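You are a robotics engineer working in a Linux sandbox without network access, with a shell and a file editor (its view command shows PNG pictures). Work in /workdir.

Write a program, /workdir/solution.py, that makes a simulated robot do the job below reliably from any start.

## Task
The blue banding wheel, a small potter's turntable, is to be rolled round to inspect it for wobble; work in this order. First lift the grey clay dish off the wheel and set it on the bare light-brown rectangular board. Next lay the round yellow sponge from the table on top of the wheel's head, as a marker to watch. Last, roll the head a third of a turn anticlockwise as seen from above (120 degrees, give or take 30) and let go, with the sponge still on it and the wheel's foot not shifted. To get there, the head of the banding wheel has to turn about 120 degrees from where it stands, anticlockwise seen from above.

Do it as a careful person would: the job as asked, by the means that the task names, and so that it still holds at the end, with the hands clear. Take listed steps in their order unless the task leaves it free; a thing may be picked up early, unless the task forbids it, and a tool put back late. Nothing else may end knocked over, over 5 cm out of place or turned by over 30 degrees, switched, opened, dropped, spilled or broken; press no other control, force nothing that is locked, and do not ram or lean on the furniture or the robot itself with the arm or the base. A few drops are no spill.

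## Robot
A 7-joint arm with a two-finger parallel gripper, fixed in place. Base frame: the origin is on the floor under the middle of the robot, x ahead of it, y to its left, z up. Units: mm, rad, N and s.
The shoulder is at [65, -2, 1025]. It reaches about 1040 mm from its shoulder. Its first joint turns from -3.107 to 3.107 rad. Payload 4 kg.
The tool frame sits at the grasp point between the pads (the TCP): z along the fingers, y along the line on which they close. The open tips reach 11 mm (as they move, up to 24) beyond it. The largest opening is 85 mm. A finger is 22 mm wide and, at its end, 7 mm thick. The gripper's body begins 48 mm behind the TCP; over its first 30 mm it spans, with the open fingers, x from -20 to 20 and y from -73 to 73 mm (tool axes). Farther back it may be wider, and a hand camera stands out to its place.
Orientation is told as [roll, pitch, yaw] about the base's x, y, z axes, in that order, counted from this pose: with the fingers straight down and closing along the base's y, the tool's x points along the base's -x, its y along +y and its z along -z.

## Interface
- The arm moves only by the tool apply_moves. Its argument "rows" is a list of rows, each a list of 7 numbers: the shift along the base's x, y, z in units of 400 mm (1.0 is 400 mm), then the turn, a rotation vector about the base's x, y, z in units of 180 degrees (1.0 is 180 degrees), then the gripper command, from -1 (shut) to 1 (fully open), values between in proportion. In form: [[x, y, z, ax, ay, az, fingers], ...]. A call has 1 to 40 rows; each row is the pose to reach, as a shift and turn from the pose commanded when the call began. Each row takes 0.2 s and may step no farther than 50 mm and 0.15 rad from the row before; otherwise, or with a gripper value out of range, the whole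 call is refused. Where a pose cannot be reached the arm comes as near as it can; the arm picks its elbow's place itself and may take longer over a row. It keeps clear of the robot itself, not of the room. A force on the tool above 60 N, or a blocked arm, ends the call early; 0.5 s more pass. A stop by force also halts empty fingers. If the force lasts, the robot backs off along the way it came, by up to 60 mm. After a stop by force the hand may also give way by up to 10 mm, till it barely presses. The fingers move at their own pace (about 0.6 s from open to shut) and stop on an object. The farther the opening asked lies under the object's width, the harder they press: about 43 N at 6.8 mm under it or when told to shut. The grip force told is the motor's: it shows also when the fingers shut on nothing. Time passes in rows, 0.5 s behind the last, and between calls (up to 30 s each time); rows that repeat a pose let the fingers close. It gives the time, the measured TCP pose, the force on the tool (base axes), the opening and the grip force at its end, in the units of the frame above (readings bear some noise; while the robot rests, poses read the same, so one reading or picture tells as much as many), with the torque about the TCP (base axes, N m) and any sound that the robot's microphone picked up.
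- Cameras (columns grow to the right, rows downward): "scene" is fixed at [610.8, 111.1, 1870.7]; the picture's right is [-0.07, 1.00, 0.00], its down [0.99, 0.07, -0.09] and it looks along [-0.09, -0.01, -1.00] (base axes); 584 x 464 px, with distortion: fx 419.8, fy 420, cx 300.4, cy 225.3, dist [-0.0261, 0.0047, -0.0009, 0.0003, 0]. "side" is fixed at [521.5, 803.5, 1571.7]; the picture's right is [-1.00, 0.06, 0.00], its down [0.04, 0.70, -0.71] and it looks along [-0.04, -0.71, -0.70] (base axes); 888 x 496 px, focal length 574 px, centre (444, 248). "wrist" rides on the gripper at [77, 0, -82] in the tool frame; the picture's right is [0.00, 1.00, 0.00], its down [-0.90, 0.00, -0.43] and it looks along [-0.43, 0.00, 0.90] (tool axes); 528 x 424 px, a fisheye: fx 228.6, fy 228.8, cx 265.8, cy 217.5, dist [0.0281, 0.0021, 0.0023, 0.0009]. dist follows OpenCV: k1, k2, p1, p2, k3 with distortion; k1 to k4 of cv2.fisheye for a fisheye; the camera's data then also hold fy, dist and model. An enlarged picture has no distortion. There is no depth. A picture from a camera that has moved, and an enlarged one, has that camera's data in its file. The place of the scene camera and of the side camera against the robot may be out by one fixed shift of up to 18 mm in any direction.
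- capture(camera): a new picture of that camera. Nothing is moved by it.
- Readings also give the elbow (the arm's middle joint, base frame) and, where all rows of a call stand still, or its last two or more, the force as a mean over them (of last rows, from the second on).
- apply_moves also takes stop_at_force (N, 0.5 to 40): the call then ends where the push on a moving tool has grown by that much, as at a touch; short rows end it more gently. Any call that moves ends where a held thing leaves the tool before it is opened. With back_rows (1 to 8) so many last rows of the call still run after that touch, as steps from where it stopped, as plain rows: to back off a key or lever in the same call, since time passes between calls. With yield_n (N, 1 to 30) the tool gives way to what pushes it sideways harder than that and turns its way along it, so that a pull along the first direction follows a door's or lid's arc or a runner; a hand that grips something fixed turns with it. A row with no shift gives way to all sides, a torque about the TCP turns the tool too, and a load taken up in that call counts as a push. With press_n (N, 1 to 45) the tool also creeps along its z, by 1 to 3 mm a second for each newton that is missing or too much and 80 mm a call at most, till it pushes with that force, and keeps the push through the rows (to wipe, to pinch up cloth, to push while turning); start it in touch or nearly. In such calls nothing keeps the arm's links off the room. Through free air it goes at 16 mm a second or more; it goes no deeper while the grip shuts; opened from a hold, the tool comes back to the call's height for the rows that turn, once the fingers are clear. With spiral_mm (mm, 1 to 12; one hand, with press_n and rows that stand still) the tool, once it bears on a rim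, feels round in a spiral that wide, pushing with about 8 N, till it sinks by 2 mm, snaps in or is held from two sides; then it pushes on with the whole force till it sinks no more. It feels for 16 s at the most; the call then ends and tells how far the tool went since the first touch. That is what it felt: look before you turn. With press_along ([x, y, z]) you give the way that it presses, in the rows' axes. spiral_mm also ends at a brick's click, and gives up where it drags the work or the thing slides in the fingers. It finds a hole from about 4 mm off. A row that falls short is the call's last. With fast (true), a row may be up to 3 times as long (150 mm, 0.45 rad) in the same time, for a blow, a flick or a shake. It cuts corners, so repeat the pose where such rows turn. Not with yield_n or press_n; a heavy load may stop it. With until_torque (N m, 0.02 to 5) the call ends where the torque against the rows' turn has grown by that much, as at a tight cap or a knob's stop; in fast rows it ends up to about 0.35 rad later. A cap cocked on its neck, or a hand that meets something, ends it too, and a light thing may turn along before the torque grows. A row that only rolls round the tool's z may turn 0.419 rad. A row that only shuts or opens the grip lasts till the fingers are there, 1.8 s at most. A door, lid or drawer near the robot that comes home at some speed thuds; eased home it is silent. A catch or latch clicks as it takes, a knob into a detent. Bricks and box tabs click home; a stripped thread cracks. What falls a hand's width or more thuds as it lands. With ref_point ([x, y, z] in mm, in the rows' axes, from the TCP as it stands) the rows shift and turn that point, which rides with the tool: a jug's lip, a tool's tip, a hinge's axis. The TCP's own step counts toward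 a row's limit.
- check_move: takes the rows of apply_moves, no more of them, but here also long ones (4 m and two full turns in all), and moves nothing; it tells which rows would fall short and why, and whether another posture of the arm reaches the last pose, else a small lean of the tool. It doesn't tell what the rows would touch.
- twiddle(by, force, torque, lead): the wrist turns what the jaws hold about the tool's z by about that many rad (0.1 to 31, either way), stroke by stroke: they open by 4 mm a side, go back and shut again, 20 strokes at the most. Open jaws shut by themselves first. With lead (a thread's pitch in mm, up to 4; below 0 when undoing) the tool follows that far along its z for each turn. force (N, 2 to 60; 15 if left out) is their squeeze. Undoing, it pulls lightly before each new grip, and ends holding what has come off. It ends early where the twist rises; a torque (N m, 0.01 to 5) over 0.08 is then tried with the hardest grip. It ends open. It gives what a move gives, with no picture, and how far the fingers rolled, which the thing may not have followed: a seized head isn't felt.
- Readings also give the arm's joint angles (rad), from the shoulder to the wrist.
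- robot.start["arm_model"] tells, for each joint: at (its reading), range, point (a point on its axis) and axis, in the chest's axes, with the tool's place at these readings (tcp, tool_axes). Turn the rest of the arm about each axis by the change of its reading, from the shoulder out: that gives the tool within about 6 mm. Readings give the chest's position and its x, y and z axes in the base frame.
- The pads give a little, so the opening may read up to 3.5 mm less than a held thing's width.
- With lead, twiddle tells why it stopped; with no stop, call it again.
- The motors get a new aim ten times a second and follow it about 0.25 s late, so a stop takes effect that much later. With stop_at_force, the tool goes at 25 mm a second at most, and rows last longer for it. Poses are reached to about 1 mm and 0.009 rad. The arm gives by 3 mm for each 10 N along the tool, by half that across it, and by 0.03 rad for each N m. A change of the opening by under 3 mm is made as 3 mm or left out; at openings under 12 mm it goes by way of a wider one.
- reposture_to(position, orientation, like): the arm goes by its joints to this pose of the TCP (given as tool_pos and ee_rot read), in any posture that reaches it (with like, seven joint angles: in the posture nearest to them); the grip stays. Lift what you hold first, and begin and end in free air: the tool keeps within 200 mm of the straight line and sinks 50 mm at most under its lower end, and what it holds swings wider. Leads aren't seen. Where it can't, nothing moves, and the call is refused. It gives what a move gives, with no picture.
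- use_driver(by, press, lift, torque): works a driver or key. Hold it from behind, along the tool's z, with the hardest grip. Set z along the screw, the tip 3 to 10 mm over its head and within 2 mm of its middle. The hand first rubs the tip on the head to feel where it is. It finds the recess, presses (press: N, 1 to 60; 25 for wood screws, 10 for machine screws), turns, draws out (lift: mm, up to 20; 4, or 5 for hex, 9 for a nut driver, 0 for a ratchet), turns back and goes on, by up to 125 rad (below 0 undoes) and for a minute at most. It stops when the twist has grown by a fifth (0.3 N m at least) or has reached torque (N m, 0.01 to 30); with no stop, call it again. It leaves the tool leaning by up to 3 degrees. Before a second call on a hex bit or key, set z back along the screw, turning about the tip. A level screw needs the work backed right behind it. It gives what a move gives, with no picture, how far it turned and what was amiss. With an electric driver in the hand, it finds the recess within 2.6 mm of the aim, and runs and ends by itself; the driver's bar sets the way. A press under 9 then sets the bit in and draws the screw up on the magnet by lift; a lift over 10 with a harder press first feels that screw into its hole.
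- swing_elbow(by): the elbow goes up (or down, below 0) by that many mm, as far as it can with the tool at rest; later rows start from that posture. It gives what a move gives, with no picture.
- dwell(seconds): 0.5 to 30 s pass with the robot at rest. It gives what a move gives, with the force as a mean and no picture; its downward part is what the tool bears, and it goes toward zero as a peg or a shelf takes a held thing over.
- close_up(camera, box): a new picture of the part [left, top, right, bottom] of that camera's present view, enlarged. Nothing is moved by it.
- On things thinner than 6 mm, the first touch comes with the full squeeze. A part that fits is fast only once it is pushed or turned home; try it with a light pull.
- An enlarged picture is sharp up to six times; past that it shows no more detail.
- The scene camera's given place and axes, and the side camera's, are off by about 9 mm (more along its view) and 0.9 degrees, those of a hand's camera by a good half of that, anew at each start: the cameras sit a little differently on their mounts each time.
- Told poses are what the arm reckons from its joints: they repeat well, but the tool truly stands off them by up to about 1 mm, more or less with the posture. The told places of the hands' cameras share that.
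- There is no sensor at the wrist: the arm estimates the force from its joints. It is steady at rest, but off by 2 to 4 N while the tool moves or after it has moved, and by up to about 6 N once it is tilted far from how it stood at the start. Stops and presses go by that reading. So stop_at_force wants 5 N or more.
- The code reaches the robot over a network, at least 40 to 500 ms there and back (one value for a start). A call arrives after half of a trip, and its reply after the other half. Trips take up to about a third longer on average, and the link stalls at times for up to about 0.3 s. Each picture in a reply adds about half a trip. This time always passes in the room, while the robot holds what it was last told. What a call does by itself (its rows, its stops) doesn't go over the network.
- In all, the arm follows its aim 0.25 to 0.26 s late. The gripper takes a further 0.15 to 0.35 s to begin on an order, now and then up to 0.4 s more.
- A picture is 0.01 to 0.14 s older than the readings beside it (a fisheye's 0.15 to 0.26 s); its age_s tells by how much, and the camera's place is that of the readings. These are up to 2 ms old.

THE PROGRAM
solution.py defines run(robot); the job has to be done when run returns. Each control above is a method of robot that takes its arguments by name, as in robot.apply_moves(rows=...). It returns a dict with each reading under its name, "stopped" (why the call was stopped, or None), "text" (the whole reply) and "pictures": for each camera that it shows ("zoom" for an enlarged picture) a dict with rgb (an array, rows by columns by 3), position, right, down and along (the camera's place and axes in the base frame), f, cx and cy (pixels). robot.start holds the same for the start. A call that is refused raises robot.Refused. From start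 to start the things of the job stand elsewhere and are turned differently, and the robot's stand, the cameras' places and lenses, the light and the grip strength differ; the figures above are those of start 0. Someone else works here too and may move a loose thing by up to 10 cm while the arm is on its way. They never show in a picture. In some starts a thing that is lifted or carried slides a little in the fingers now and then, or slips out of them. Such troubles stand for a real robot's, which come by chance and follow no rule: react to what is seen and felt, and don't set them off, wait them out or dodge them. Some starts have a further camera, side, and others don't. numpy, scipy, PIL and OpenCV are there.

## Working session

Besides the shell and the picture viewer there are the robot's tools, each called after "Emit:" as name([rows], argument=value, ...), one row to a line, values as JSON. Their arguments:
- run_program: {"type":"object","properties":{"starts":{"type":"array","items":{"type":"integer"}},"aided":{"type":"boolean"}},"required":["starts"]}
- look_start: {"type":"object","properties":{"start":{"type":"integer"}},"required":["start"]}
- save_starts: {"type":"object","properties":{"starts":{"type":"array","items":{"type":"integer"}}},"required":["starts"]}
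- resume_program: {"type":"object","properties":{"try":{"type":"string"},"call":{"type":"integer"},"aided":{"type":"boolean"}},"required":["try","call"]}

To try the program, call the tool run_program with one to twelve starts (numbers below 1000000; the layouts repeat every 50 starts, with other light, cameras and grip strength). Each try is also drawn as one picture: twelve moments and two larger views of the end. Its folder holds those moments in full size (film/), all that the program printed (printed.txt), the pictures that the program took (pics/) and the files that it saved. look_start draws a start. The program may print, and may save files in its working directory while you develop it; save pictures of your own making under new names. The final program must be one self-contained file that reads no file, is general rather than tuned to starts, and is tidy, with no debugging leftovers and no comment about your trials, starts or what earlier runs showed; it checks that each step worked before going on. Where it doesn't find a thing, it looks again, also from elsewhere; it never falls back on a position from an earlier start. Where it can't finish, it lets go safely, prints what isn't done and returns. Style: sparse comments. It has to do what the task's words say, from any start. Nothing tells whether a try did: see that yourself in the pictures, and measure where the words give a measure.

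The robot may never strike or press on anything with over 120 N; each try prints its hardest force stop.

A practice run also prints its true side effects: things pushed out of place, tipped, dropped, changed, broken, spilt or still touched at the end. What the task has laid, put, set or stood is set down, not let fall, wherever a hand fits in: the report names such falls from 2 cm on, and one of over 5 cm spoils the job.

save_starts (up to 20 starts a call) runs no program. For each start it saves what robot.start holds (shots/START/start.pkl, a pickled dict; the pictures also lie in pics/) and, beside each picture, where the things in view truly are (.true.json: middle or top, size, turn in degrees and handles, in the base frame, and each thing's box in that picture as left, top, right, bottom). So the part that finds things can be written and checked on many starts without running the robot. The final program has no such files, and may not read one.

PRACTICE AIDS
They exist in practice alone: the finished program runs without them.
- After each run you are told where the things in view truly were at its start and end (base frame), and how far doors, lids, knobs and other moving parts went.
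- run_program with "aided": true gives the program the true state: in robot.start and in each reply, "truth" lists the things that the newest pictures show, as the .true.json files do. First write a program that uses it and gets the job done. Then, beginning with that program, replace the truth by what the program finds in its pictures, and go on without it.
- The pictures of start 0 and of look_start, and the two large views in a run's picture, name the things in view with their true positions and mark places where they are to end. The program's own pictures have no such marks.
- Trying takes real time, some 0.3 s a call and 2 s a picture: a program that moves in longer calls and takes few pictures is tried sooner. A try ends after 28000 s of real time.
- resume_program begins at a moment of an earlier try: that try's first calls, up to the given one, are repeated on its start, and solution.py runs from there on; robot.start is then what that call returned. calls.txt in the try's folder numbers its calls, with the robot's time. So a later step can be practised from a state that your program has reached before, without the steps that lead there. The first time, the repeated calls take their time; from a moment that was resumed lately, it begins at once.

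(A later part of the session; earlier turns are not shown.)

```bash
cd /workdir/dev && wc -l *.py && cat build.sh bexp.sh && cat head.py view.py rings.py
```

```text
   64 arm.py
    6 data.py
   44 devlog.py
   21 e1.py
   12 e2.py
   25 e3.py
    5 e4.py
   12 explib.py
   67 head.py
  471 job.py
   45 kin.py
   14 lib.py
   54 lib0.py
    4 mm.py
   19 mont.py
  150 rings.py
   14 t1.py
   27 t10.py
   19 t11.py
   15 t12.py
   12 t13.py
   13 t14.py
   28 t15.py
   24 t16.py
   19 t2.py
   25 t3.py
   22 t4.py
   15 t5.py
   13 t6.py
   21 t7.py
   13 t8.py
   16 t9.py
   26 t_kin.py
   76 view.py
 1411 total
#!/bin/bash
cd /workdir/dev
(cat head.py view.py rings.py; printf '\n\n'; cat kin.py arm.py job.py; [ "$1" = dev ] && cat devlog.py) > ../solution.py
python3 -m py_compile ../solution.py; rm -rf ../__pycache__; wc -l ../solution.py
#!/bin/bash
cd /workdir/dev
(cat head.py view.py rings.py; printf '\n\n'; cat kin.py arm.py job.py explib.py $1) > ../solution.py
python3 -m py_compile ../solution.py; rm -rf ../__pycache__
"""Clear the banding wheel, lay the sponge on it and roll its head a third of a turn."""
from collections import namedtuple
from itertools import chain, product

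import cv2
import numpy as np
from scipy import ndimage
from scipy.optimize import least_squares
from scipy.spatial.transform import Rotation as Rot

rad = np.radians
UP = np.array([0.0, 0.0, 1.0])
LEVEL = np.eye(3)
DOWN_POSE = np.diag([-1.0, 1.0, -1.0])

# Sizes of the things, mm.
HEAD_R, HEAD_FACE_R, WHEEL_H = 102.0, 99.2, 100.0
DISH_R, DISH_RIM_H, DISH_FLOOR_R, DISH_FLOOR_H = 85.0, 20.5, 57.0, 5.35
BOARD_HALF, BOARD_H = np.array([140.0, 120.0, 0.0]), 7.0
SPONGE_WIDTH, SPONGE_MID_H = 76.3, 18.0

TURN = rad(120)
MARKER_R, ROLLING_R = 26.0, 78.0
DISH_LIFT = 52.0
OPEN, RIM_GAP, SPONGE_GAP = 85.0, 18.0, 52.0
ATTEMPTS = 6


class Failed(Exception):
    pass


def radial(angle):
    angle = np.asarray(angle, float)
    return np.stack([np.cos(angle), np.sin(angle), 0 * angle], -1)


def bearing(v):
    return np.arctan2(v[1], v[0])


def wrap(angle):
    return (angle + np.pi) % (2 * np.pi) - np.pi


def apart(a, b):
    return np.hypot(a[..., 0] - b[..., 0], a[..., 1] - b[..., 1])


def at_height(p, z):
    return np.array([p[0], p[1], z])


def turn_matrix(rotation_vector):
    return Rot.from_rotvec(rotation_vector).as_matrix()


def eased(count):
    return (1 - np.cos(np.pi * np.arange(1, count + 1) / count)) / 2


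def hand(azimuth, pitch, roll=0.0):
    """Tool axes with the fingers pointing along azimuth, pitch below level; roll 0 has the camera on top."""
    z = radial(azimuth) * np.cos(pitch) - UP * np.sin(pitch)
    x = radial(azimuth) * np.sin(pitch) + UP * np.cos(pitch)
    return np.stack([x, np.cross(z, x), z], 1) @ turn_matrix(roll * UP)


class View:
    """A picture with its camera. fix is the camera's true offset in its own axes (mm, rad)."""

    def __init__(self, picture, fix=np.zeros(6)):
        self.picture = picture
        self.log = np.log(picture["rgb"].astype(np.float32) + 8)
        self.focal = np.array([picture["f"], picture.get("fy", picture["f"])])
        self.middle = np.array([picture["cx"], picture["cy"]])
        self.dist = np.array(picture.get("dist", np.zeros(5)), float)
        self.fisheye = picture.get("model") == "fisheye"
        self.told = Rot.from_matrix([picture["right"], picture["down"], picture["along"]]).as_matrix()
        self.correct(fix)

    def correct(self, fix):
        self.position = np.array(self.picture["position"]) + fix[:3] @ self.told
        self.axes = turn_matrix(fix[3:]) @ self.told

    def project(self, points):
        x, y, z = np.moveaxis((points - self.position) @ self.axes.T, -1, 0)
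        k = self.dist
        if self.fisheye:
            r = np.hypot(x, y) + 1e-9
            t = np.arctan2(r, z)
            scale = t * np.polyval([*k[3::-1], 1], t * t) / r
            u, v, seen = x * scale, y * scale, t < 1.15
        else:
            u, v = x / np.maximum(z, 1), y / np.maximum(z, 1)
            r2 = u * u + v * v
            scale, seen = np.polyval([k[4], k[1], k[0], 1], r2), (z > 1) & (r2 < 4)
            u, v = (u * scale + 2 * k[2] * u * v + k[3] * (r2 + 2 * u * u),
                    v * scale + 2 * k[3] * u * v + k[2] * (r2 + 2 * v * v))
        return np.where(seen[..., None], np.stack([u, v], -1) * self.focal + self.middle, -1e4)

    def rays(self, pixels):
        """Directions through pixels, in the camera's axes."""
        flat = ((pixels - self.middle) / self.focal).reshape(-1, 1, 2)
        undistort = cv2.fisheye.undistortPoints if self.fisheye else cv2.undistortPoints
        flat = undistort(flat, np.eye(3), self.dist).reshape(-1, 2)
        return np.c_[flat, np.ones(len(flat))]

    def sample(self, pixels, blur=0.7):
        """Log colours at a grid of pixels, and which of them lie in the picture."""
        pixels = pixels.astype(np.float32)
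        inside = ((pixels > 1) & (pixels < np.array(self.log.shape[1::-1]) - 2)).all(-1)
        image = cv2.GaussianBlur(self.log, (0, 0), blur)
        return cv2.remap(image, pixels, None, cv2.INTER_LINEAR, borderMode=cv2.BORDER_REPLICATE), inside

    def plan(self, centre, half, step, lean=LEVEL):
        """The plane through centre as seen from above: log colours, validity, points."""
        span = np.arange(-half, half + step / 2, step)
        points = centre + np.stack(np.meshgrid(span, span), -1) @ lean.T[:2]
        pixels_per_step = self.focal[0] * step / np.linalg.norm(centre - self.position)
        return *self.sample(self.project(points), max(0.6, 0.45 * pixels_per_step)), points

    def edges(self, points, outward, channel, reach, least):
        """The steepest outward fall of a colour channel within reach px of an outline's points.

        Gives the rays through the edges and the px per mm across them."""
        at = self.project(points)
        tangent = self.project(points + np.cross(UP, outward)) - at
        normal = tangent[:, ::-1] * [1, -1] / (np.linalg.norm(tangent, axis=1, keepdims=True) + 1e-9)
        scale = ((self.project(points + outward) - at) * normal).sum(1)
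        normal *= np.sign(scale)[:, None]
        offsets = np.arange(-reach - 1, reach + 1.01, 0.5)
        colours, inside = self.sample(at[:, None] + offsets[:, None] * normal[:, None])
        profile = colours @ channel
        fall = profile[:, :-2] - profile[:, 2:]
        peak = fall[:, 1:-1].argmax(1) + 1
        before, top, after = (fall[np.arange(len(at)), peak + i] for i in (-1, 0, 1))
        good = np.flatnonzero(inside.all(1) & (top > least) & (top >= before) & (top >= after))
        shift = offsets[peak + 1] + 0.25 * (before - after) / np.minimum(before - 2 * top + after, -1e-6)
        if not len(good):
            return np.zeros((0, 3)), np.zeros(0)
        return self.rays((at + shift[:, None] * normal)[good]), np.abs(scale[good])


RED, GREEN, BLUE = np.eye(3)
GREY = np.ones(3) / 3
# A ring: radius, height, the channel that falls outward across it, the size of a clear fall.
HEAD_FACE = (HEAD_FACE_R, 0.0, RED, 0.08)
HEAD_SIDE = (HEAD_R, -4.0, BLUE - RED, 0.06)
DISH_FLOOR = (DISH_FLOOR_R, DISH_FLOOR_H, GREY, 0.015)
DISH_RIM_ON_HEAD = (DISH_R, DISH_RIM_H, RED - BLUE, 0.02)
DISH_RIM_ON_WOOD = (DISH_R, DISH_RIM_H, BLUE - RED, 0.03)
Ring = namedtuple("Ring", "share centre lean edges")


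def falls(colours, valid, channel, clear):
    """The direction in which a channel falls, at a length that levels off at 1."""
    image = (colours @ channel).astype(np.float32)
    gx, gy = (-cv2.Sobel(image, cv2.CV_32F, *d) / 8 for d in ((1, 0), (0, 1)))
    weight = cv2.erode(valid.astype(np.uint8), np.ones((3, 3))) / (np.hypot(gx, gy) + clear / 2)
    return (gx * weight).astype(np.float32), (gy * weight).astype(np.float32)


def correlate(field, points, outward, step):
    """At each place, how well a field of falls agrees with an outline around it."""
    half = int(np.abs(points[:, :2]).max() / step) + 2
    cols, rows = (np.rint(points[:, :2] / step).astype(int) + half).T
    score = 0
    for part, along in zip(field, outward.T):
        kernel = np.zeros((2 * half + 1,) * 2, np.float32)
        np.add.at(kernel, (rows, cols), along / len(points))
        score = score + cv2.filter2D(part, -1, kernel, borderType=cv2.BORDER_CONSTANT)
    return score


def peak(score, points, near, span):
    score = np.where(np.linalg.norm(points[..., :2] - near[:2], axis=-1) > span, -1, score)
    at = np.unravel_index(score.argmax(), score.shape)
    return score[at], points[at]


def search_rings(view, rings, near, span, step, rises=(0,), lean=LEVEL):
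    """The best score and place for concentric rings within span of near."""
    outward = radial(np.linspace(0, 2 * np.pi, 240, endpoint=False))
    found = []
    for rise in rises:
        score = 0
        for r, h, channel, clear in rings:
            colours, valid, points = view.plan(near + (rise + h) * lean[:, 2], span + HEAD_R + 10, step, lean)
            score = score + correlate(falls(colours, valid, channel, clear), r * outward, outward, step)
        found.append(peak(score / len(rings), points - h * lean[:, 2], near, span))
    return max(found, key=lambda f: f[0])


def ring_misfit(view, ring, rays, scale, centre, lean=LEVEL):
    camera, rays = (view.position - centre) @ lean, rays @ view.axes @ lean
    points = camera + rays * ((ring[1] - camera[2]) / rays[:, 2:])
    return (np.hypot(points[:, 0], points[:, 1]) - ring[0]) * scale


def fit_ring(view, ring, guess, free=2, leaning=LEVEL):
    """Refine the first free ones of a ring's x, y, z and two lean angles.

    Gives the share of the ring that fits, its centre, its lean and its edges."""
    def pose(x):
        x = np.r_[x, np.zeros(6 - free)]
        return guess + x[:3], turn_matrix(x[3:] / ring[0]) @ leaning

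    outward = radial(np.linspace(0, 2 * np.pi, 120, endpoint=False))
    centre, lean = guess, leaning
    x = np.zeros(free)
    for reach in (8, 5, 3, 2)[free < 5:]:
        points = centre + (ring[0] * outward + ring[1] * UP) @ lean.T
        edges = view.edges(points, outward, ring[2], reach, ring[3] / 2)
        if len(edges[0]) < 20:
            return Ring(0.0, guess, leaning, edges)
        fit = least_squares(lambda x: ring_misfit(view, ring, *edges, *pose(x)), x,
                            bounds=(-20, 20), loss="cauchy", f_scale=reach / 5)
        x, (centre, lean) = fit.x, pose(fit.x)
    close = np.abs(fit.fun) < 1.0
    return Ring(close.sum() / len(outward), centre, lean, [part[close] for part in edges])


def rim_share(view, rim, floor):
    """How much of the dish's rim shows around a fitted floor."""
    outward = radial(np.linspace(0, 2 * np.pi, 120, endpoint=False))
    points = floor.centre + (rim[0] * outward + rim[1] * UP) @ floor.lean.T
    edges = view.edges(points, outward, rim[2], 3, rim[3] / 2)
    return (np.abs(ring_misfit(view, rim, *edges, floor.centre, floor.lean)) < 1.5).sum() / len(outward)


def search_board(view, near, span, step=4):
    """The best score, centre and yaw for the board, a little redder and darker than the table."""
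    colours, valid, points = view.plan(near, span + 200, step)
    colours = cv2.GaussianBlur(colours, (0, 0), 0.8)
    field = falls(colours, valid & (colours @ (RED - GREEN) < 0.3), RED - GREEN, 0.004)
    smooth = cv2.GaussianBlur(colours, (0, 0), 0.8)
    normals = np.repeat(radial(np.arange(4) * np.pi / 2), 70, 0)
    along = np.tile(np.linspace(-0.95, 0.95, 70), 4)[:, None] * np.cross(UP, normals)
    found = []
    for yaw in rad(np.arange(0, 180, 2)):
        turn = Rot.from_rotvec(yaw * UP)
        outline, outward = turn.apply((normals + along) * BOARD_HALF), turn.apply(normals)
        score = correlate(field, outline, outward, step)
        for _ in range(2):
            sharpness, centre = peak(score, points, near, span)
            score[np.linalg.norm(points - centre, axis=-1) < 40] = -1
            cells = (centre + outline + np.array([-12, 12])[:, None, None] * outward - points[0, 0]) / step
            inner, outer = cv2.remap(smooth, np.float32(cells[..., :2]), None, cv2.INTER_LINEAR)
            redder, lighter = (inner - outer) @ (RED - GREEN), (inner - outer) @ GREY
            alike = (lighter > -0.35) & (lighter < 0.1) & (redder > -0.02) & (redder < 0.14)
            contrast = np.mean(alike * np.clip(redder / 0.008 - 1, -1, 1))
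            found.append(((2 * sharpness + contrast) / 3, centre, yaw))
    return max(found, key=lambda f: f[0])


def search_sponge(view, near, span, step):
    """The centre and width of a round yellow patch of the sponge's size on near's level, or None."""
    colours, valid, points = view.plan(near, span + 60, step)
    yellowness = cv2.GaussianBlur(colours @ (GREEN - BLUE), (0, 0), 1.5 / step)
    for least in (0.42, 0.5, 0.34):
        yellow = valid & (yellowness > least) & (colours @ (RED - GREEN) < 0.7 * yellowness)
        labels, count = ndimage.label(ndimage.binary_fill_holes(ndimage.binary_opening(yellow, iterations=2)))
        found = []
        for label in range(1, count + 1):
            patch = points[labels == label]
            narrow, wide = 4 * np.sqrt(np.abs(np.linalg.eigvalsh(np.cov(patch[:, :2].T))))
            solid = len(patch) * step ** 2 > 0.9 * np.pi / 4 * narrow * wide
            if solid and 45 < narrow < 130 and wide < 1.9 * narrow:
                found.append((patch.mean(0), narrow, abs(narrow - SPONGE_WIDTH) + (wide - narrow) / 2))
        if found:
            return min(found, key=lambda f: f[2])[:2]
    return None


def clutter(view, spots):
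    """From 0 to 1, how much lies on a patch of the table."""
    colours, valid, points = view.plan(spots.mean(0), 90, 3)
    edges = np.hypot(*falls(colours, valid, GREY, 0.1)) ** 2
    cols, rows = np.rint((spots - points[0, 0])[:, :2] / 3).astype(int).T
    return min(1.0, 4 * edges[rows, cols].mean())


def calibrate(sights, wheel):
    """The hand camera's offset, the wheel's top and the misfit (px), from (view, ring, edges) sights."""
    def misfit(x):
        parts = [x[:6] / [4, 4, 8, 0.008, 0.008, 0.008]]
        for view, ring, edges in sights:
            view.correct(x[:6])
            parts.append(ring_misfit(view, ring, *edges, x[6:9] if ring is HEAD_FACE else x[[9, 10, 8]]))
        return np.concatenate(parts + [(x[9:] - x[6:8]) / 100])
    fit = least_squares(misfit, np.r_[np.zeros(6), wheel, wheel[:2]], loss="soft_l1", x_scale="jac")
    return fit.x[:6], fit.x[6:9], fit.fun.std()
```

```bash
cd /workdir/dev && cat kin.py arm.py
```

```text
class Kinematics:
    def __init__(self, start):
        model = start["arm_model"]
        chest, axes = np.array(start["chest position"]), np.array(start["chest axes"])
        self.at = np.array(model["at"])
        self.low, self.high = np.array(model["range"]).T
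        self.points = np.array(model["point"]) @ axes + chest
        self.axes = np.array(model["axis"]) @ axes
        self.tcp = np.array(model["tcp"]) @ axes + chest
        self.tool = Rot.from_matrix((np.array(model["tool_axes"]) @ axes).T).as_matrix()
        self.shoulder = self.points[1]

    def forward(self, q):
        turns = turn_matrix(self.axes * (q - self.at)[:, None])
        R, t, points, axes = np.eye(3), np.zeros(3), [], []
        for point, axis, turn in zip(self.points, self.axes, turns):
            points.append(R @ point + t)
            axes.append(R @ axis)
            t = t + R @ (point - turn @ point)
            R = R @ turn
        return R @ self.tcp + t, R @ self.tool, np.array(points), np.array(axes)

    def solve(self, p, R, seed=None):
        """Joint angles with the elbow up, or None."""
        if seed is None:
            wrist = p - 310 * R[:, 2] - self.shoulder
            found = [self.solve(p, R, np.array([np.arctan2(wrist[1], wrist[0]), 0.6, 0, 1.6, 0, bend, 0]))
                     for bend in (-0.6, 0.6)]
            return max((q for q in found if q is not None), key=self.ease, default=None)
        q = np.array(seed, float)
        for step in range(60):
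            tcp, tool, points, axes = self.forward(q)
            error = np.r_[(p - tcp) / 300, Rot.from_matrix(R @ tool.T).as_rotvec()]
            if step > 5 and np.abs(error).max() < 2e-3:
                return q
            J = np.vstack([np.cross(axes, tcp - points).T / 300, axes.T])
            inverse = J.T @ np.linalg.inv(J @ J.T + 1e-3 * np.eye(6))
            relax = -q * np.array([0, 0, 0.3, 0, 0.1, 0, 0]) * (step < 20)
            change = inverse @ (error - J @ relax) + relax
            q = np.clip(q + change * min(1, 0.4 / (np.abs(change).max() + 1e-9)), self.low, self.high)
        return None

    def ease(self, q):
        """How far the posture keeps from joint limits and a stretched elbow, in rad."""
        return min(np.min(q - self.low), np.min(self.high - q), q[3] - 0.25, 0.5) - 0.05 * (abs(q[2]) + abs(q[4]))


class Arm:
    def __init__(self, robot):
        self.robot, self.last = robot, robot.start
        self.kinematics = Kinematics(robot.start)
        self.gap = OPEN

    @property
    def position(self):
        return np.array(self.last["tool_pos"], float)

    @property
    def rotation(self):
        return Rot.from_euler("xyz", self.last["ee_rot"]).as_matrix() @ DOWN_POSE

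    def follow(self, shifts, turns=None, **options):
        turns = 0 * shifts if turns is None else turns
        rows = np.c_[shifts / 400, turns / np.pi, np.full(len(shifts), 2 * self.gap / OPEN - 1)]
        self.last = self.robot.apply_moves(rows=rows.tolist(), **options)
        return not self.last["stopped"]

    def move(self, p, R=None, step=40, **options):
        """Go in a straight line; tells whether the tool arrived."""
        shift = p - self.position
        turn = np.zeros(3) if R is None else Rot.from_matrix(R @ self.rotation.T).as_rotvec()
        rows = np.pi / 2 * max(np.linalg.norm(shift) / step, np.linalg.norm(turn) / 0.14)
        share = eased(int(min(rows + 1, 40)))[:, None]
        return self.follow(share * shift, share * turn, **options) and np.linalg.norm(p - self.position) < 8

    def grip(self, gap):
        self.gap = gap
        self.follow(np.zeros((3, 3)))

    def rise(self, z):
        if self.position[2] < z - 10:
            self.move(at_height(self.position, z))

    def travel(self, p, R, clear):
        """Go to a pose, keeping the tool at the height clear or above on the way."""
        self.rise(clear)
        over = at_height(p, max(p[2], clear))
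        posture = self.kinematics.solve(over, R)
        if posture is None:
            raise Failed("a pose is out of reach")
        try:
            self.last = self.robot.reposture_to(position=over.tolist(), like=posture.tolist(),
                                                orientation=Rot.from_matrix(R @ DOWN_POSE).as_euler("xyz").tolist())
        except self.robot.Refused:
            self.move(over, R)
        return np.linalg.norm(p - self.position) < 4 or self.move(p, R)

    def easiest(self, options):
        """Of (cost, poses) options, the poses of a cheap one that the arm passes with ease, or None."""
        best, top = None, -np.inf
        for cost, poses in sorted(options, key=lambda option: option[0]):
            score, posture = 0.3 - cost, None
            for p, R in poses:
                if score > top:
                    posture = self.kinematics.solve(p, R, posture)
                    score = -np.inf if posture is None else min(score, self.kinematics.ease(posture) - cost)
            if score > top:
                best, top = poses, score
        return best
```

```bash
cd /workdir/dev && cat job.py
```

```text
def dish_grip(dish, azimuth, lean=LEVEL, short=0.0):
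    """The pose with one finger under and one over the rim of a dish whose base is at dish."""
    R = hand(azimuth, rad(31), np.pi / 2)
    return dish + lean @ (17.5 * UP - (58.2 + short) * radial(azimuth) - 24 * R[:, 2]), lean @ R


def sponge_grip(sponge, R):
    return sponge - 7 * R[:, 2] + 3 * UP, R


def patch(centre, azimuth, ahead, aside):
    ahead, aside = (a.reshape(-1, 1) for a in np.meshgrid(ahead, aside))
    return centre + ahead * radial(azimuth) + aside * radial(azimuth + np.pi / 2)


def hand_outline(gap):
    """Points on the fingers, knuckles, wrist and camera, in the tool frame."""
    sides = [(11, gap / 2 + 7, 20), (20, 63 + gap / 8, -78), (35, 35, -160), (40, 40, -240)]
    corners = [(x * i, y * j, z) for x, y, z in sides for i in (-1, 1) for j in (-1, 1)]
    return np.array(corners + [(105, y, z) for y in (-25, 25) for z in (-70, -120)])


class Board(namedtuple("Board", "centre yaw view")):
    def covers(self, p, margin):
        offset = (p - self.centre) @ turn_matrix(self.yaw * UP)
        return (np.abs(offset) < BOARD_HALF + margin)[..., :2].all(-1)


class Job:
    def __init__(self, robot):
        self.robot, self.arm = robot, Arm(robot)
        self.shoulder = self.arm.kinematics.shoulder
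        self.fixed_cameras = [name for name in ("scene", "side") if name in robot.start["pictures"]]
        self.hand_fix = np.zeros(6)
        self.wheel = self.board = None
        self.holding = False

    @property
    def table(self):
        return self.wheel[2] - WHEEL_H

    @property
    def clear(self):
        return self.shoulder[2] + 100 if self.wheel is None else self.wheel[2] + 120

    def raised(self, p):
        return p[2] > self.table + WHEEL_H / 2

    def outward(self, p):
        return bearing(p - self.shoulder)

    def workspace(self, z):
        """The middle and radius of the area in front of the robot."""
        return at_height(self.shoulder + [490, 0, 0], z), 680

    # Looking

    def capture(self, camera="wrist"):
        picture = self.robot.capture(camera=camera)["pictures"][camera]
        return View(picture, self.hand_fix if camera == "wrist" else np.zeros(6))

    def enlarge(self, view, p):
        size = np.array(view.log.shape[1::-1])
        middle = np.clip(view.project(p), 115, size - 115).astype(int)
        reply = self.robot.close_up(camera="wrist", box=np.r_[middle - 115, middle + 115].tolist())
        return View(reply["pictures"]["zoom"], self.hand_fix)

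    def look_at(self, p, swing=0, pitch=55, roll=0, distance=170):
        """A hand camera view of p from about that direction, or None if it is out of reach."""
        options = []
        for tilt in (0, -10, 10, 20, 30, 40):
            back = max(distance, (self.clear - p[2]) / np.sin(rad(pitch + tilt)))
            for aside in (0, -15, 15, -30, 30, -60, 60):
                R = hand(self.outward(p) + swing + rad(aside), rad(pitch + tilt), rad(roll))
                options.append((abs(tilt) / 250 + abs(aside) / 250, [(p - back * R[:, 2], R)]))
        poses = self.arm.easiest(options)
        if poses is None:
            return None
        self.arm.travel(*poses[0], self.clear)
        return self.capture()

    def views_from_around(self):
        """The fixed cameras' views, then all cameras' with the hand high up at several places."""
        yield from map(self.capture, self.fixed_cameras)
        for azimuth in rad([50, 0, -50]):
            post = at_height(self.shoulder + 560 * radial(azimuth), self.clear + 120)
            self.arm.travel(post, hand(azimuth, rad(50)), self.clear)
            yield from map(self.capture, self.fixed_cameras + ["wrist"])

    def seek(self, name, spot, inspect, expected=None):
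        """spot gives a thing's rough place in a view, inspect takes a close look there."""
        for place in chain([expected], map(spot, self.views_from_around())):
            found = None if place is None else inspect(place)
            if found is not None:
                return found
        raise Failed(f"the {name} was not found")

    # The wheel

    def spot_wheel(self, view):
        rises = range(-400, 1, 20) if self.wheel is None else [self.wheel[2] - self.shoulder[2]]
        score, place = search_rings(view, [HEAD_SIDE, HEAD_FACE], *self.workspace(self.shoulder[2]), 3, rises)
        return place if score > 0.25 else None

    def wheel_in(self, view, near, rise):
        _, place = search_rings(view, [HEAD_SIDE, HEAD_FACE], near, 130, 2, range(-rise, rise + 1, 5))
        face = fit_ring(view, HEAD_FACE, place, 3 if rise else 2)
        return face.centre if face.share > 0.4 else None

    def measure_wheel(self, place):
        """Find the wheel's top and the hand camera's offset from views with the hand rolled."""
        sights = []
        for swing, roll, distance in ((0, 0, 290), (10, -90, 170), (-15, 0, 170), (40, 90, 170)):
            view = self.look_at(place, rad(swing), 55, roll, distance)
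            self.wheel = place = None if view is None else self.wheel_in(view, place, 25 if sights else 80)
            if place is None:
                return None
            close = self.enlarge(view, place)
            sights.append((close, HEAD_FACE, fit_ring(close, HEAD_FACE, place, 3).edges))
            _, dish = search_rings(view, [DISH_RIM_ON_HEAD, DISH_FLOOR], place, 60, 1)
            floor = fit_ring(close, DISH_FLOOR, dish, 3)
            if floor.share > 0.6:
                sights.append((close, DISH_FLOOR, floor.edges))
        fix, place, misfit = calibrate(sights, place)
        self.hand_fix, self.wheel = (fix, place) if misfit < 1.5 else (self.hand_fix, None)
        return self.wheel

    def survey(self):
        self.arm.grip(OPEN)
        self.wheel = self.seek("banding wheel", self.spot_wheel, self.measure_wheel)

    def watch_wheel(self):
        """Look at the wheel from above and note where it stands."""
        def inspect(place):
            view = self.look_at(place)
            place = None if view is None else self.wheel_in(view, place, 0)
            return None if place is None else (place, view)
        self.wheel, view = self.seek("banding wheel", self.spot_wheel, inspect, self.wheel)
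        return view

    def obstructed(self, p, R, gap):
        """Whether the hand would meet the table, the board or the wheel."""
        points = p + hand_outline(gap) @ R.T
        ground = np.select([apart(points, self.wheel) < HEAD_R + 30, self.board.covers(points, 15)],
                           [self.wheel[2], self.table + BOARD_H], self.table)
        return (points[:, 2] < ground).any()

    # The dish

    def note_board(self, views, near, span):
        for view in views:
            score, centre, yaw = search_board(view, near, span)
            if score > 0.45:
                self.board = Board(centre, yaw, view)
                return True
        return False

    def find_board(self):
        if not self.note_board(self.views_from_around(), *self.workspace(self.table + BOARD_H)):
            raise Failed("the board was not found")

    def spot_dish(self, view):
        on_table = search_rings(view, [DISH_RIM_ON_WOOD, DISH_FLOOR], *self.workspace(self.table + 3), 3)
        on_head = search_rings(view, [DISH_RIM_ON_HEAD, DISH_FLOOR], self.wheel, HEAD_R, 2)
        score, place = max(on_table, on_head, key=lambda f: f[0])
        return place if score > 0.45 else None

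    def level_dish(self, view, place):
        """The floor of a dish that stands level on the head, the table or the board."""
        for rim, near, span in ((DISH_RIM_ON_HEAD, self.wheel, HEAD_R),
                                (DISH_RIM_ON_WOOD, at_height(place, self.table), 200)):
            floor = fit_ring(view, DISH_FLOOR, search_rings(view, [rim, DISH_FLOOR], near, span, 2, (0, 7))[1], 3)
            if floor.share > 0.6 and rim_share(view, rim, floor) > 0.3:
                close = self.enlarge(view, floor.centre)
                floor = fit_ring(close, DISH_FLOOR, floor.centre, 5)
                level = min(self.wheel[2], self.table, self.table + BOARD_H, key=lambda z: abs(z - floor.centre[2]))
                if floor.share > 0.7 and abs(level - floor.centre[2]) < 2.5 and floor.lean[2, 2] > np.cos(rad(3)):
                    return fit_ring(close, DISH_FLOOR, at_height(floor.centre, level))
        return None

    def leaning_dish(self, view, place):
        """The floor of a dish in any pose. A circle shows two leans; a second view tells which is true."""
        leans = [LEVEL] + [turn_matrix(rad(tilt) * radial(rad(axis)))
                           for tilt, step in ((20, 60), (38, 30)) for axis in range(0, 360, step)]
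        found = [(*search_rings(view, [DISH_RIM_ON_WOOD, DISH_FLOOR], at_height(place, self.table + 20), 200, 3,
                                range(-72, 73, 18), lean), lean) for lean in leans]
        floors = [fit_ring(view, DISH_FLOOR, centre, 5, lean) for _, centre, lean in sorted(found, key=lambda f: -f[0])]
        floors = [floor for floor in floors if floor.share > 0.6 and -5 < floor.centre[2] - self.table < 90
                  and rim_share(view, DISH_RIM_ON_WOOD, floor) > 0.3]
        for swing in rad([60, -60]) if floors else []:
            other = self.look_at(floors[0].centre, swing, 50)
            if other is None or apart(other.position, view.position) < 60:
                continue
            close = self.enlarge(other, floors[0].centre)
            for floor in floors:
                again = fit_ring(close, DISH_FLOOR, fit_ring(other, DISH_FLOOR, floor.centre, 5, floor.lean).centre,
                                 5, floor.lean)
                if (again.share > 0.6 and np.linalg.norm(again.centre - floor.centre) < 5
                        and again.lean[:, 2] @ floor.lean[:, 2] > np.cos(rad(6))):
                    return again
        return None

    def inspect_dish(self, place):
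        """The middle of the dish's base near place, its lean and a view that showed it."""
        view = self.look_at(place, pitch=50)
        floor = view and (self.level_dish(view, place) or self.leaning_dish(view, place))
        return floor and (floor.centre, floor.lean, view)

    def grip_azimuths(self, view, dish, lean=LEVEL):
        """The azimuths from which the hand gets at a dish, each with a cost for the clutter under it."""
        for azimuth in rad(np.arange(-180, 180, 10)):
            grips = [dish_grip(dish, azimuth, lean, short) for short in (0, 15, 40)]
            if any(self.obstructed(*grip, RIM_GAP) for grip in grips) or self.arm.kinematics.solve(*grips[0]) is None:
                continue
            under_hand = patch(dish, azimuth, range(-200, -95, 3), range(-30, 31, 3))
            yield azimuth, 0 if self.raised(dish) else 0.12 * clutter(view, under_hand)

    def dish_route(self, dish, lean, view):
        """The azimuths to grip the dish and to set it down from, and the poses that carry it over the board.

        The dish leaves the head straight back along the fingers, so that a sagging edge cannot turn the head."""
        board, clear = self.board.centre, HEAD_R + DISH_R + 15
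        height = max(dish[2], board[2]) + DISH_LIFT
        options = []
        for (first, cost), (last, more) in product(self.grip_azimuths(view, dish, lean),
                                                   self.grip_azimuths(self.board.view, board)):
            swing = wrap(last - first)
            cost += more + 0.04 * abs(swing)
            if self.raised(dish):
                cost += 0.07 * abs(wrap(first - bearing(dish - board)))
                stops = [dish, self.wheel - clear * radial(first)]
            else:
                stops = [self.wheel + max(apart(dish, self.wheel), clear + 10) * radial(bearing(dish - self.wheel))]
            stops = [(stop, first) for stop in stops] + [((stops[-1] + board) / 2, first + swing / 2), (board, last)]
            carrying = [dish_grip(at_height(stop, height), azimuth) for stop, azimuth in stops]
            if abs(swing) < rad(105) and not any(self.obstructed(*pose, 0) for pose in carrying):
                (p, R), (q, S) = dish_grip(dish, first, lean), dish_grip(board, last)
                options.append((cost, [(at_height(p - 70 * R[:, 2], self.clear), R), (p, R), *carrying,
                                       (q, S), (at_height(q - 60 * S[:, 2], self.clear), S)]))
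        poses = self.arm.easiest(options)
        if poses is None:
            raise Failed("the hand cannot get at the dish")
        return bearing(poses[1][1][:, 2] @ lean), bearing(poses[-1][1][:, 2]), poses[2:-2]

    def still_holding(self):
        self.holding = self.arm.last["finger_gap"] > 2 and self.arm.last["finger_force"] > 1.5
        return self.holding

    def pick_dish(self, dish, azimuth, lean):
        """Bring the rim between the fingers, then slide the lower one on along the ground as far as it goes."""
        p, R = dish_grip(dish, azimuth, lean, 15)
        self.arm.grip(RIM_GAP)
        if not self.arm.travel(p - 60 * R[:, 2] + 15 * UP, R, self.clear):
            return False
        score, seen = search_rings(self.capture(), [DISH_FLOOR], dish, 110, 2, lean=lean)
        if score > 0.5 and apart(seen, dish) > 15:
            return False
        for goal, step in ((p - 25 * R[:, 2], 12), (p, 8), (dish_grip(dish, azimuth, lean)[0], 5)):
            self.arm.move(goal, R, step, stop_at_force=9)
            if np.linalg.norm(self.arm.position - goal) > 8:
                return False
        self.arm.grip(0)
        return self.still_holding()

    def lift_dish(self, p, R):
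        """Lift the dish, and put it back if it pries the fingers apart."""
        start, gap = (self.arm.position, self.arm.rotation), self.arm.last["finger_gap"]
        if self.carry([(p, R)], 15) and self.arm.last["finger_gap"] > max(gap, 4.8) + 1.2:
            self.arm.move(*start, step=8, stop_at_force=14)
            return False
        return self.holding

    def carry(self, poses, step):
        for p, R in poses:
            self.arm.move(p, R, step)
            if not self.still_holding():
                return False
        return True

    def set_dish_down(self, azimuth):
        """Look at the board again and lower the dish onto its middle; tells whether it was held till then."""
        self.note_board(map(self.capture, ["wrist"] + self.fixed_cameras), self.board.centre, 160)
        p, R = dish_grip(self.board.centre, azimuth, short=4)
        over = [(at_height(p, self.arm.position[2]), R)] * int(apart(p, self.arm.position) > 30)
        if self.carry(over + [(p + 28 * UP, R)], 20):
            self.arm.move(p - UP, R, step=4, stop_at_force=14)
        return self.still_holding()

    def leave_dish(self):
        self.let_go(RIM_GAP)
        for back in (12 * radial(bearing(self.arm.rotation[:, 2])), 40 * self.arm.rotation[:, 2]):
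            self.arm.move(self.arm.position - back, step=10)
        self.arm.rise(self.clear)
        self.arm.grip(OPEN)

    def move_dish(self):
        expected, set_down = self.wheel, False
        self.find_board()
        for attempt in range(ATTEMPTS + 1):
            dish, lean, view = self.seek("dish", self.spot_dish, self.inspect_dish, expected)
            if not self.raised(dish):
                if not self.note_board([view], self.board.centre, 160):
                    self.find_board()
                if set_down and self.board.covers(dish, 5 - DISH_R):
                    return
            if attempt < ATTEMPTS:
                first, last, carrying = self.dish_route(dish, lean, view)
                set_down = (self.pick_dish(dish, first, lean) and self.lift_dish(*carrying[0])
                            and self.carry(carrying[1:], 30) and self.set_dish_down(last))
                expected = self.arm.position + DISH_R * radial(bearing(self.arm.rotation[:, 2]))
                expected[2] = self.wheel[2] if apart(expected, self.wheel) < HEAD_R else self.table
                self.leave_dish()
        raise Failed("the dish could not be set on the board")

    # The sponge

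    def spot_sponge(self, view):
        found = search_sponge(view, *self.workspace(self.table + SPONGE_MID_H), 3)
        return None if found is None else found[0]

    def sponge_in(self, view, near):
        """The sponge's middle; its width in the picture tells how high it lies."""
        found = search_sponge(view, near, 150, 1)
        if found is None:
            return None
        ray = found[0] - view.position
        z = max(view.position[2] + ray[2] * SPONGE_WIDTH / found[1], self.table + SPONGE_MID_H)
        for level in (self.table + SPONGE_MID_H, self.wheel[2] + SPONGE_MID_H):
            z = level if abs(z - level) < 10 else z
        return view.position + ray * (z - view.position[2]) / ray[2]

    def inspect_sponge(self, place):
        view = self.look_at(place)
        sponge = None if view is None else self.sponge_in(view, place)
        return None if sponge is None else (sponge, view)

    def marker_spot(self):
        """A little off the axis, so that the sponge shows the turn, and away from the rolling finger."""
        return self.wheel + MARKER_R * radial(self.outward(self.wheel) - TURN / 2) + SPONGE_MID_H * UP

    def on_head(self, sponge):
        return sponge is not None and self.raised(sponge) and apart(sponge, self.wheel) < HEAD_R - 30

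    def sponge_turns(self, sponge, view):
        """The hand's axes for picking the sponge up and for laying it down."""
        options = []
        for swing in rad(np.arange(-90, 91, 15)):
            azimuth = self.outward(sponge) + swing
            crowding = 0 if self.raised(sponge) else max(
                clutter(view, patch(at_height(sponge, self.table + 10), azimuth, range(-30, 16, 3), side))
                for side in (range(48, 58, 3), range(-57, -47, 3)))
            for pitch in (50, 45, 40, 35, 60, 70):
                p, R = sponge_grip(sponge, hand(azimuth, rad(pitch)))
                cost = 0.1 * abs(swing) + abs(pitch - 50) / 150 + 0.12 * crowding + self.obstructed(p, R, OPEN)
                laying = sponge_grip(self.marker_spot(), hand(self.outward(self.wheel), rad(pitch)))
                options.append((cost, [(at_height(sponge - 80 * R[:, 2], self.clear), R), (p, R),
                                       (at_height(p, self.wheel[2] + 70), R), laying]))
        poses = self.arm.easiest(options)
        if poses is None:
            raise Failed("the sponge is out of reach")
        return poses[0][1], poses[-1][1]

    def pick_sponge(self, sponge, R):
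        if not self.arm.travel(sponge - 80 * R[:, 2], R, self.clear):
            return False
        found = search_sponge(self.capture(), sponge, 120, 1)
        if found is None or apart(found[0], sponge) > 12:
            return False
        p, R = sponge_grip(found[0], R)
        self.arm.move(p, R, step=12, stop_at_force=8)
        if np.linalg.norm(self.arm.position - p) > 20:
            return False
        self.arm.grip(SPONGE_GAP)
        return self.still_holding()

    def lay_sponge(self, R):
        """Carry the held sponge to the head and lower it; tells whether it was held till then."""
        height = self.wheel[2] + 70
        over = at_height(sponge_grip(self.marker_spot(), R)[0], height)
        if not self.carry([(at_height(self.arm.position, height), None), (over, R)], 30):
            return False
        score, seen = search_rings(self.capture(), [HEAD_SIDE, HEAD_FACE], self.wheel, 130, 2)
        if score > 0.3 and apart(seen, self.wheel) > 15:
            self.wheel = seen
        self.arm.move(*sponge_grip(self.marker_spot(), R), step=8, stop_at_force=8)
        return self.still_holding()

    def move_sponge(self):
        expected = None
        for _ in range(ATTEMPTS):
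            sponge, view = self.seek("sponge", self.spot_sponge, self.inspect_sponge, expected)
            picking, laying = self.sponge_turns(sponge, view)
            picked = self.pick_sponge(sponge, picking)
            laid = picked and self.lay_sponge(laying)
            self.let_go(OPEN)
            self.arm.move(self.arm.position - 70 * self.arm.rotation[:, 2], step=20)
            expected = self.sponge_in(self.watch_wheel(), self.marker_spot()) if picked else sponge
            if laid and self.on_head(expected) and apart(expected, self.marker_spot()) < 16:
                return expected
        raise Failed("the sponge could not be laid on the wheel")

    # The turn

    def roll_head(self, angle):
        """Press a fingertip on the head and lead it round along the side facing the robot."""
        outward = self.outward(self.wheel)
        arc = self.wheel + ROLLING_R * radial(outward + np.pi + angle * (np.r_[0, eased(36), 1, 1] - 0.5))
        options = []
        for pitch in (50, 45, 40, 60, 70):
            R = hand(outward, rad(pitch))
            tip = 24 * R[:, 2] - 11 * R[:, 0]
            options.append((abs(pitch - 50) / 150, [(arc[i] - tip, R) for i in (0, 18, 36)]))
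        poses = self.arm.easiest(options)
        if poses is None:
            raise Failed("the wheel is out of reach")
        p, R = poses[0]
        self.arm.grip(0)
        if self.arm.move(p + 40 * UP, R) and self.arm.move(p + 12 * UP, R, step=15):
            self.arm.move(p - 5 * UP, R, step=3, stop_at_force=5)
            self.arm.follow(arc[1:] - arc[0], press_n=6, press_along=[0, 0, -1])
            self.arm.move(self.arm.position + 20 * UP, step=6)
        self.arm.rise(self.clear)
        self.arm.grip(OPEN)

    def turn_head(self, sponge):
        stand, turned = self.wheel, 0.0
        for _ in range(ATTEMPTS):
            before, stroke = sponge - self.wheel, np.clip(TURN - turned, -TURN, TURN)
            self.roll_head(stroke)
            sponge = self.sponge_in(self.watch_wheel(), sponge)
            if not self.on_head(sponge):
                raise Failed("the sponge is no longer on the wheel")
            after = sponge - self.wheel
            rode_along = abs(np.hypot(*after[:2]) - np.hypot(*before[:2])) < 8
            turned += stroke + rode_along * wrap(bearing(after) - bearing(before) - stroke)
            if abs(turned - TURN) < rad(17):
                print(f"The head has turned by {np.degrees(turned):.0f} degrees.")
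                if apart(self.wheel, stand) > 6:
                    print(f"The wheel's foot has shifted by {apart(self.wheel, stand):.0f} mm.")
                return
        raise Failed(f"the head has turned by {np.degrees(turned):.0f} degrees")

    # Letting go

    def let_go(self, gap):
        self.arm.grip(gap)
        self.holding = False

    def withdraw(self):
        if self.holding:
            self.arm.move(at_height(self.arm.position, self.table + 20), step=8, stop_at_force=8)
            self.let_go(min(OPEN, 2 * self.arm.gap + RIM_GAP))
            self.arm.move(self.arm.position - 60 * self.arm.rotation[:, 2], step=15)
        self.arm.rise(self.clear)


def run(robot):
    job = Job(robot)
    steps = ["set the dish on the board", "lay the sponge on the wheel", "turn the head"]
    try:
        job.survey()
        job.move_dish()
        steps.pop(0)
        sponge = job.move_sponge()
        steps.pop(0)
        job.turn_head(sponge)
    except (Failed, robot.Refused) as reason:
        print(f"Stopped: {reason}. Not done: {', '.join(steps)}.")
        job.withdraw()
```

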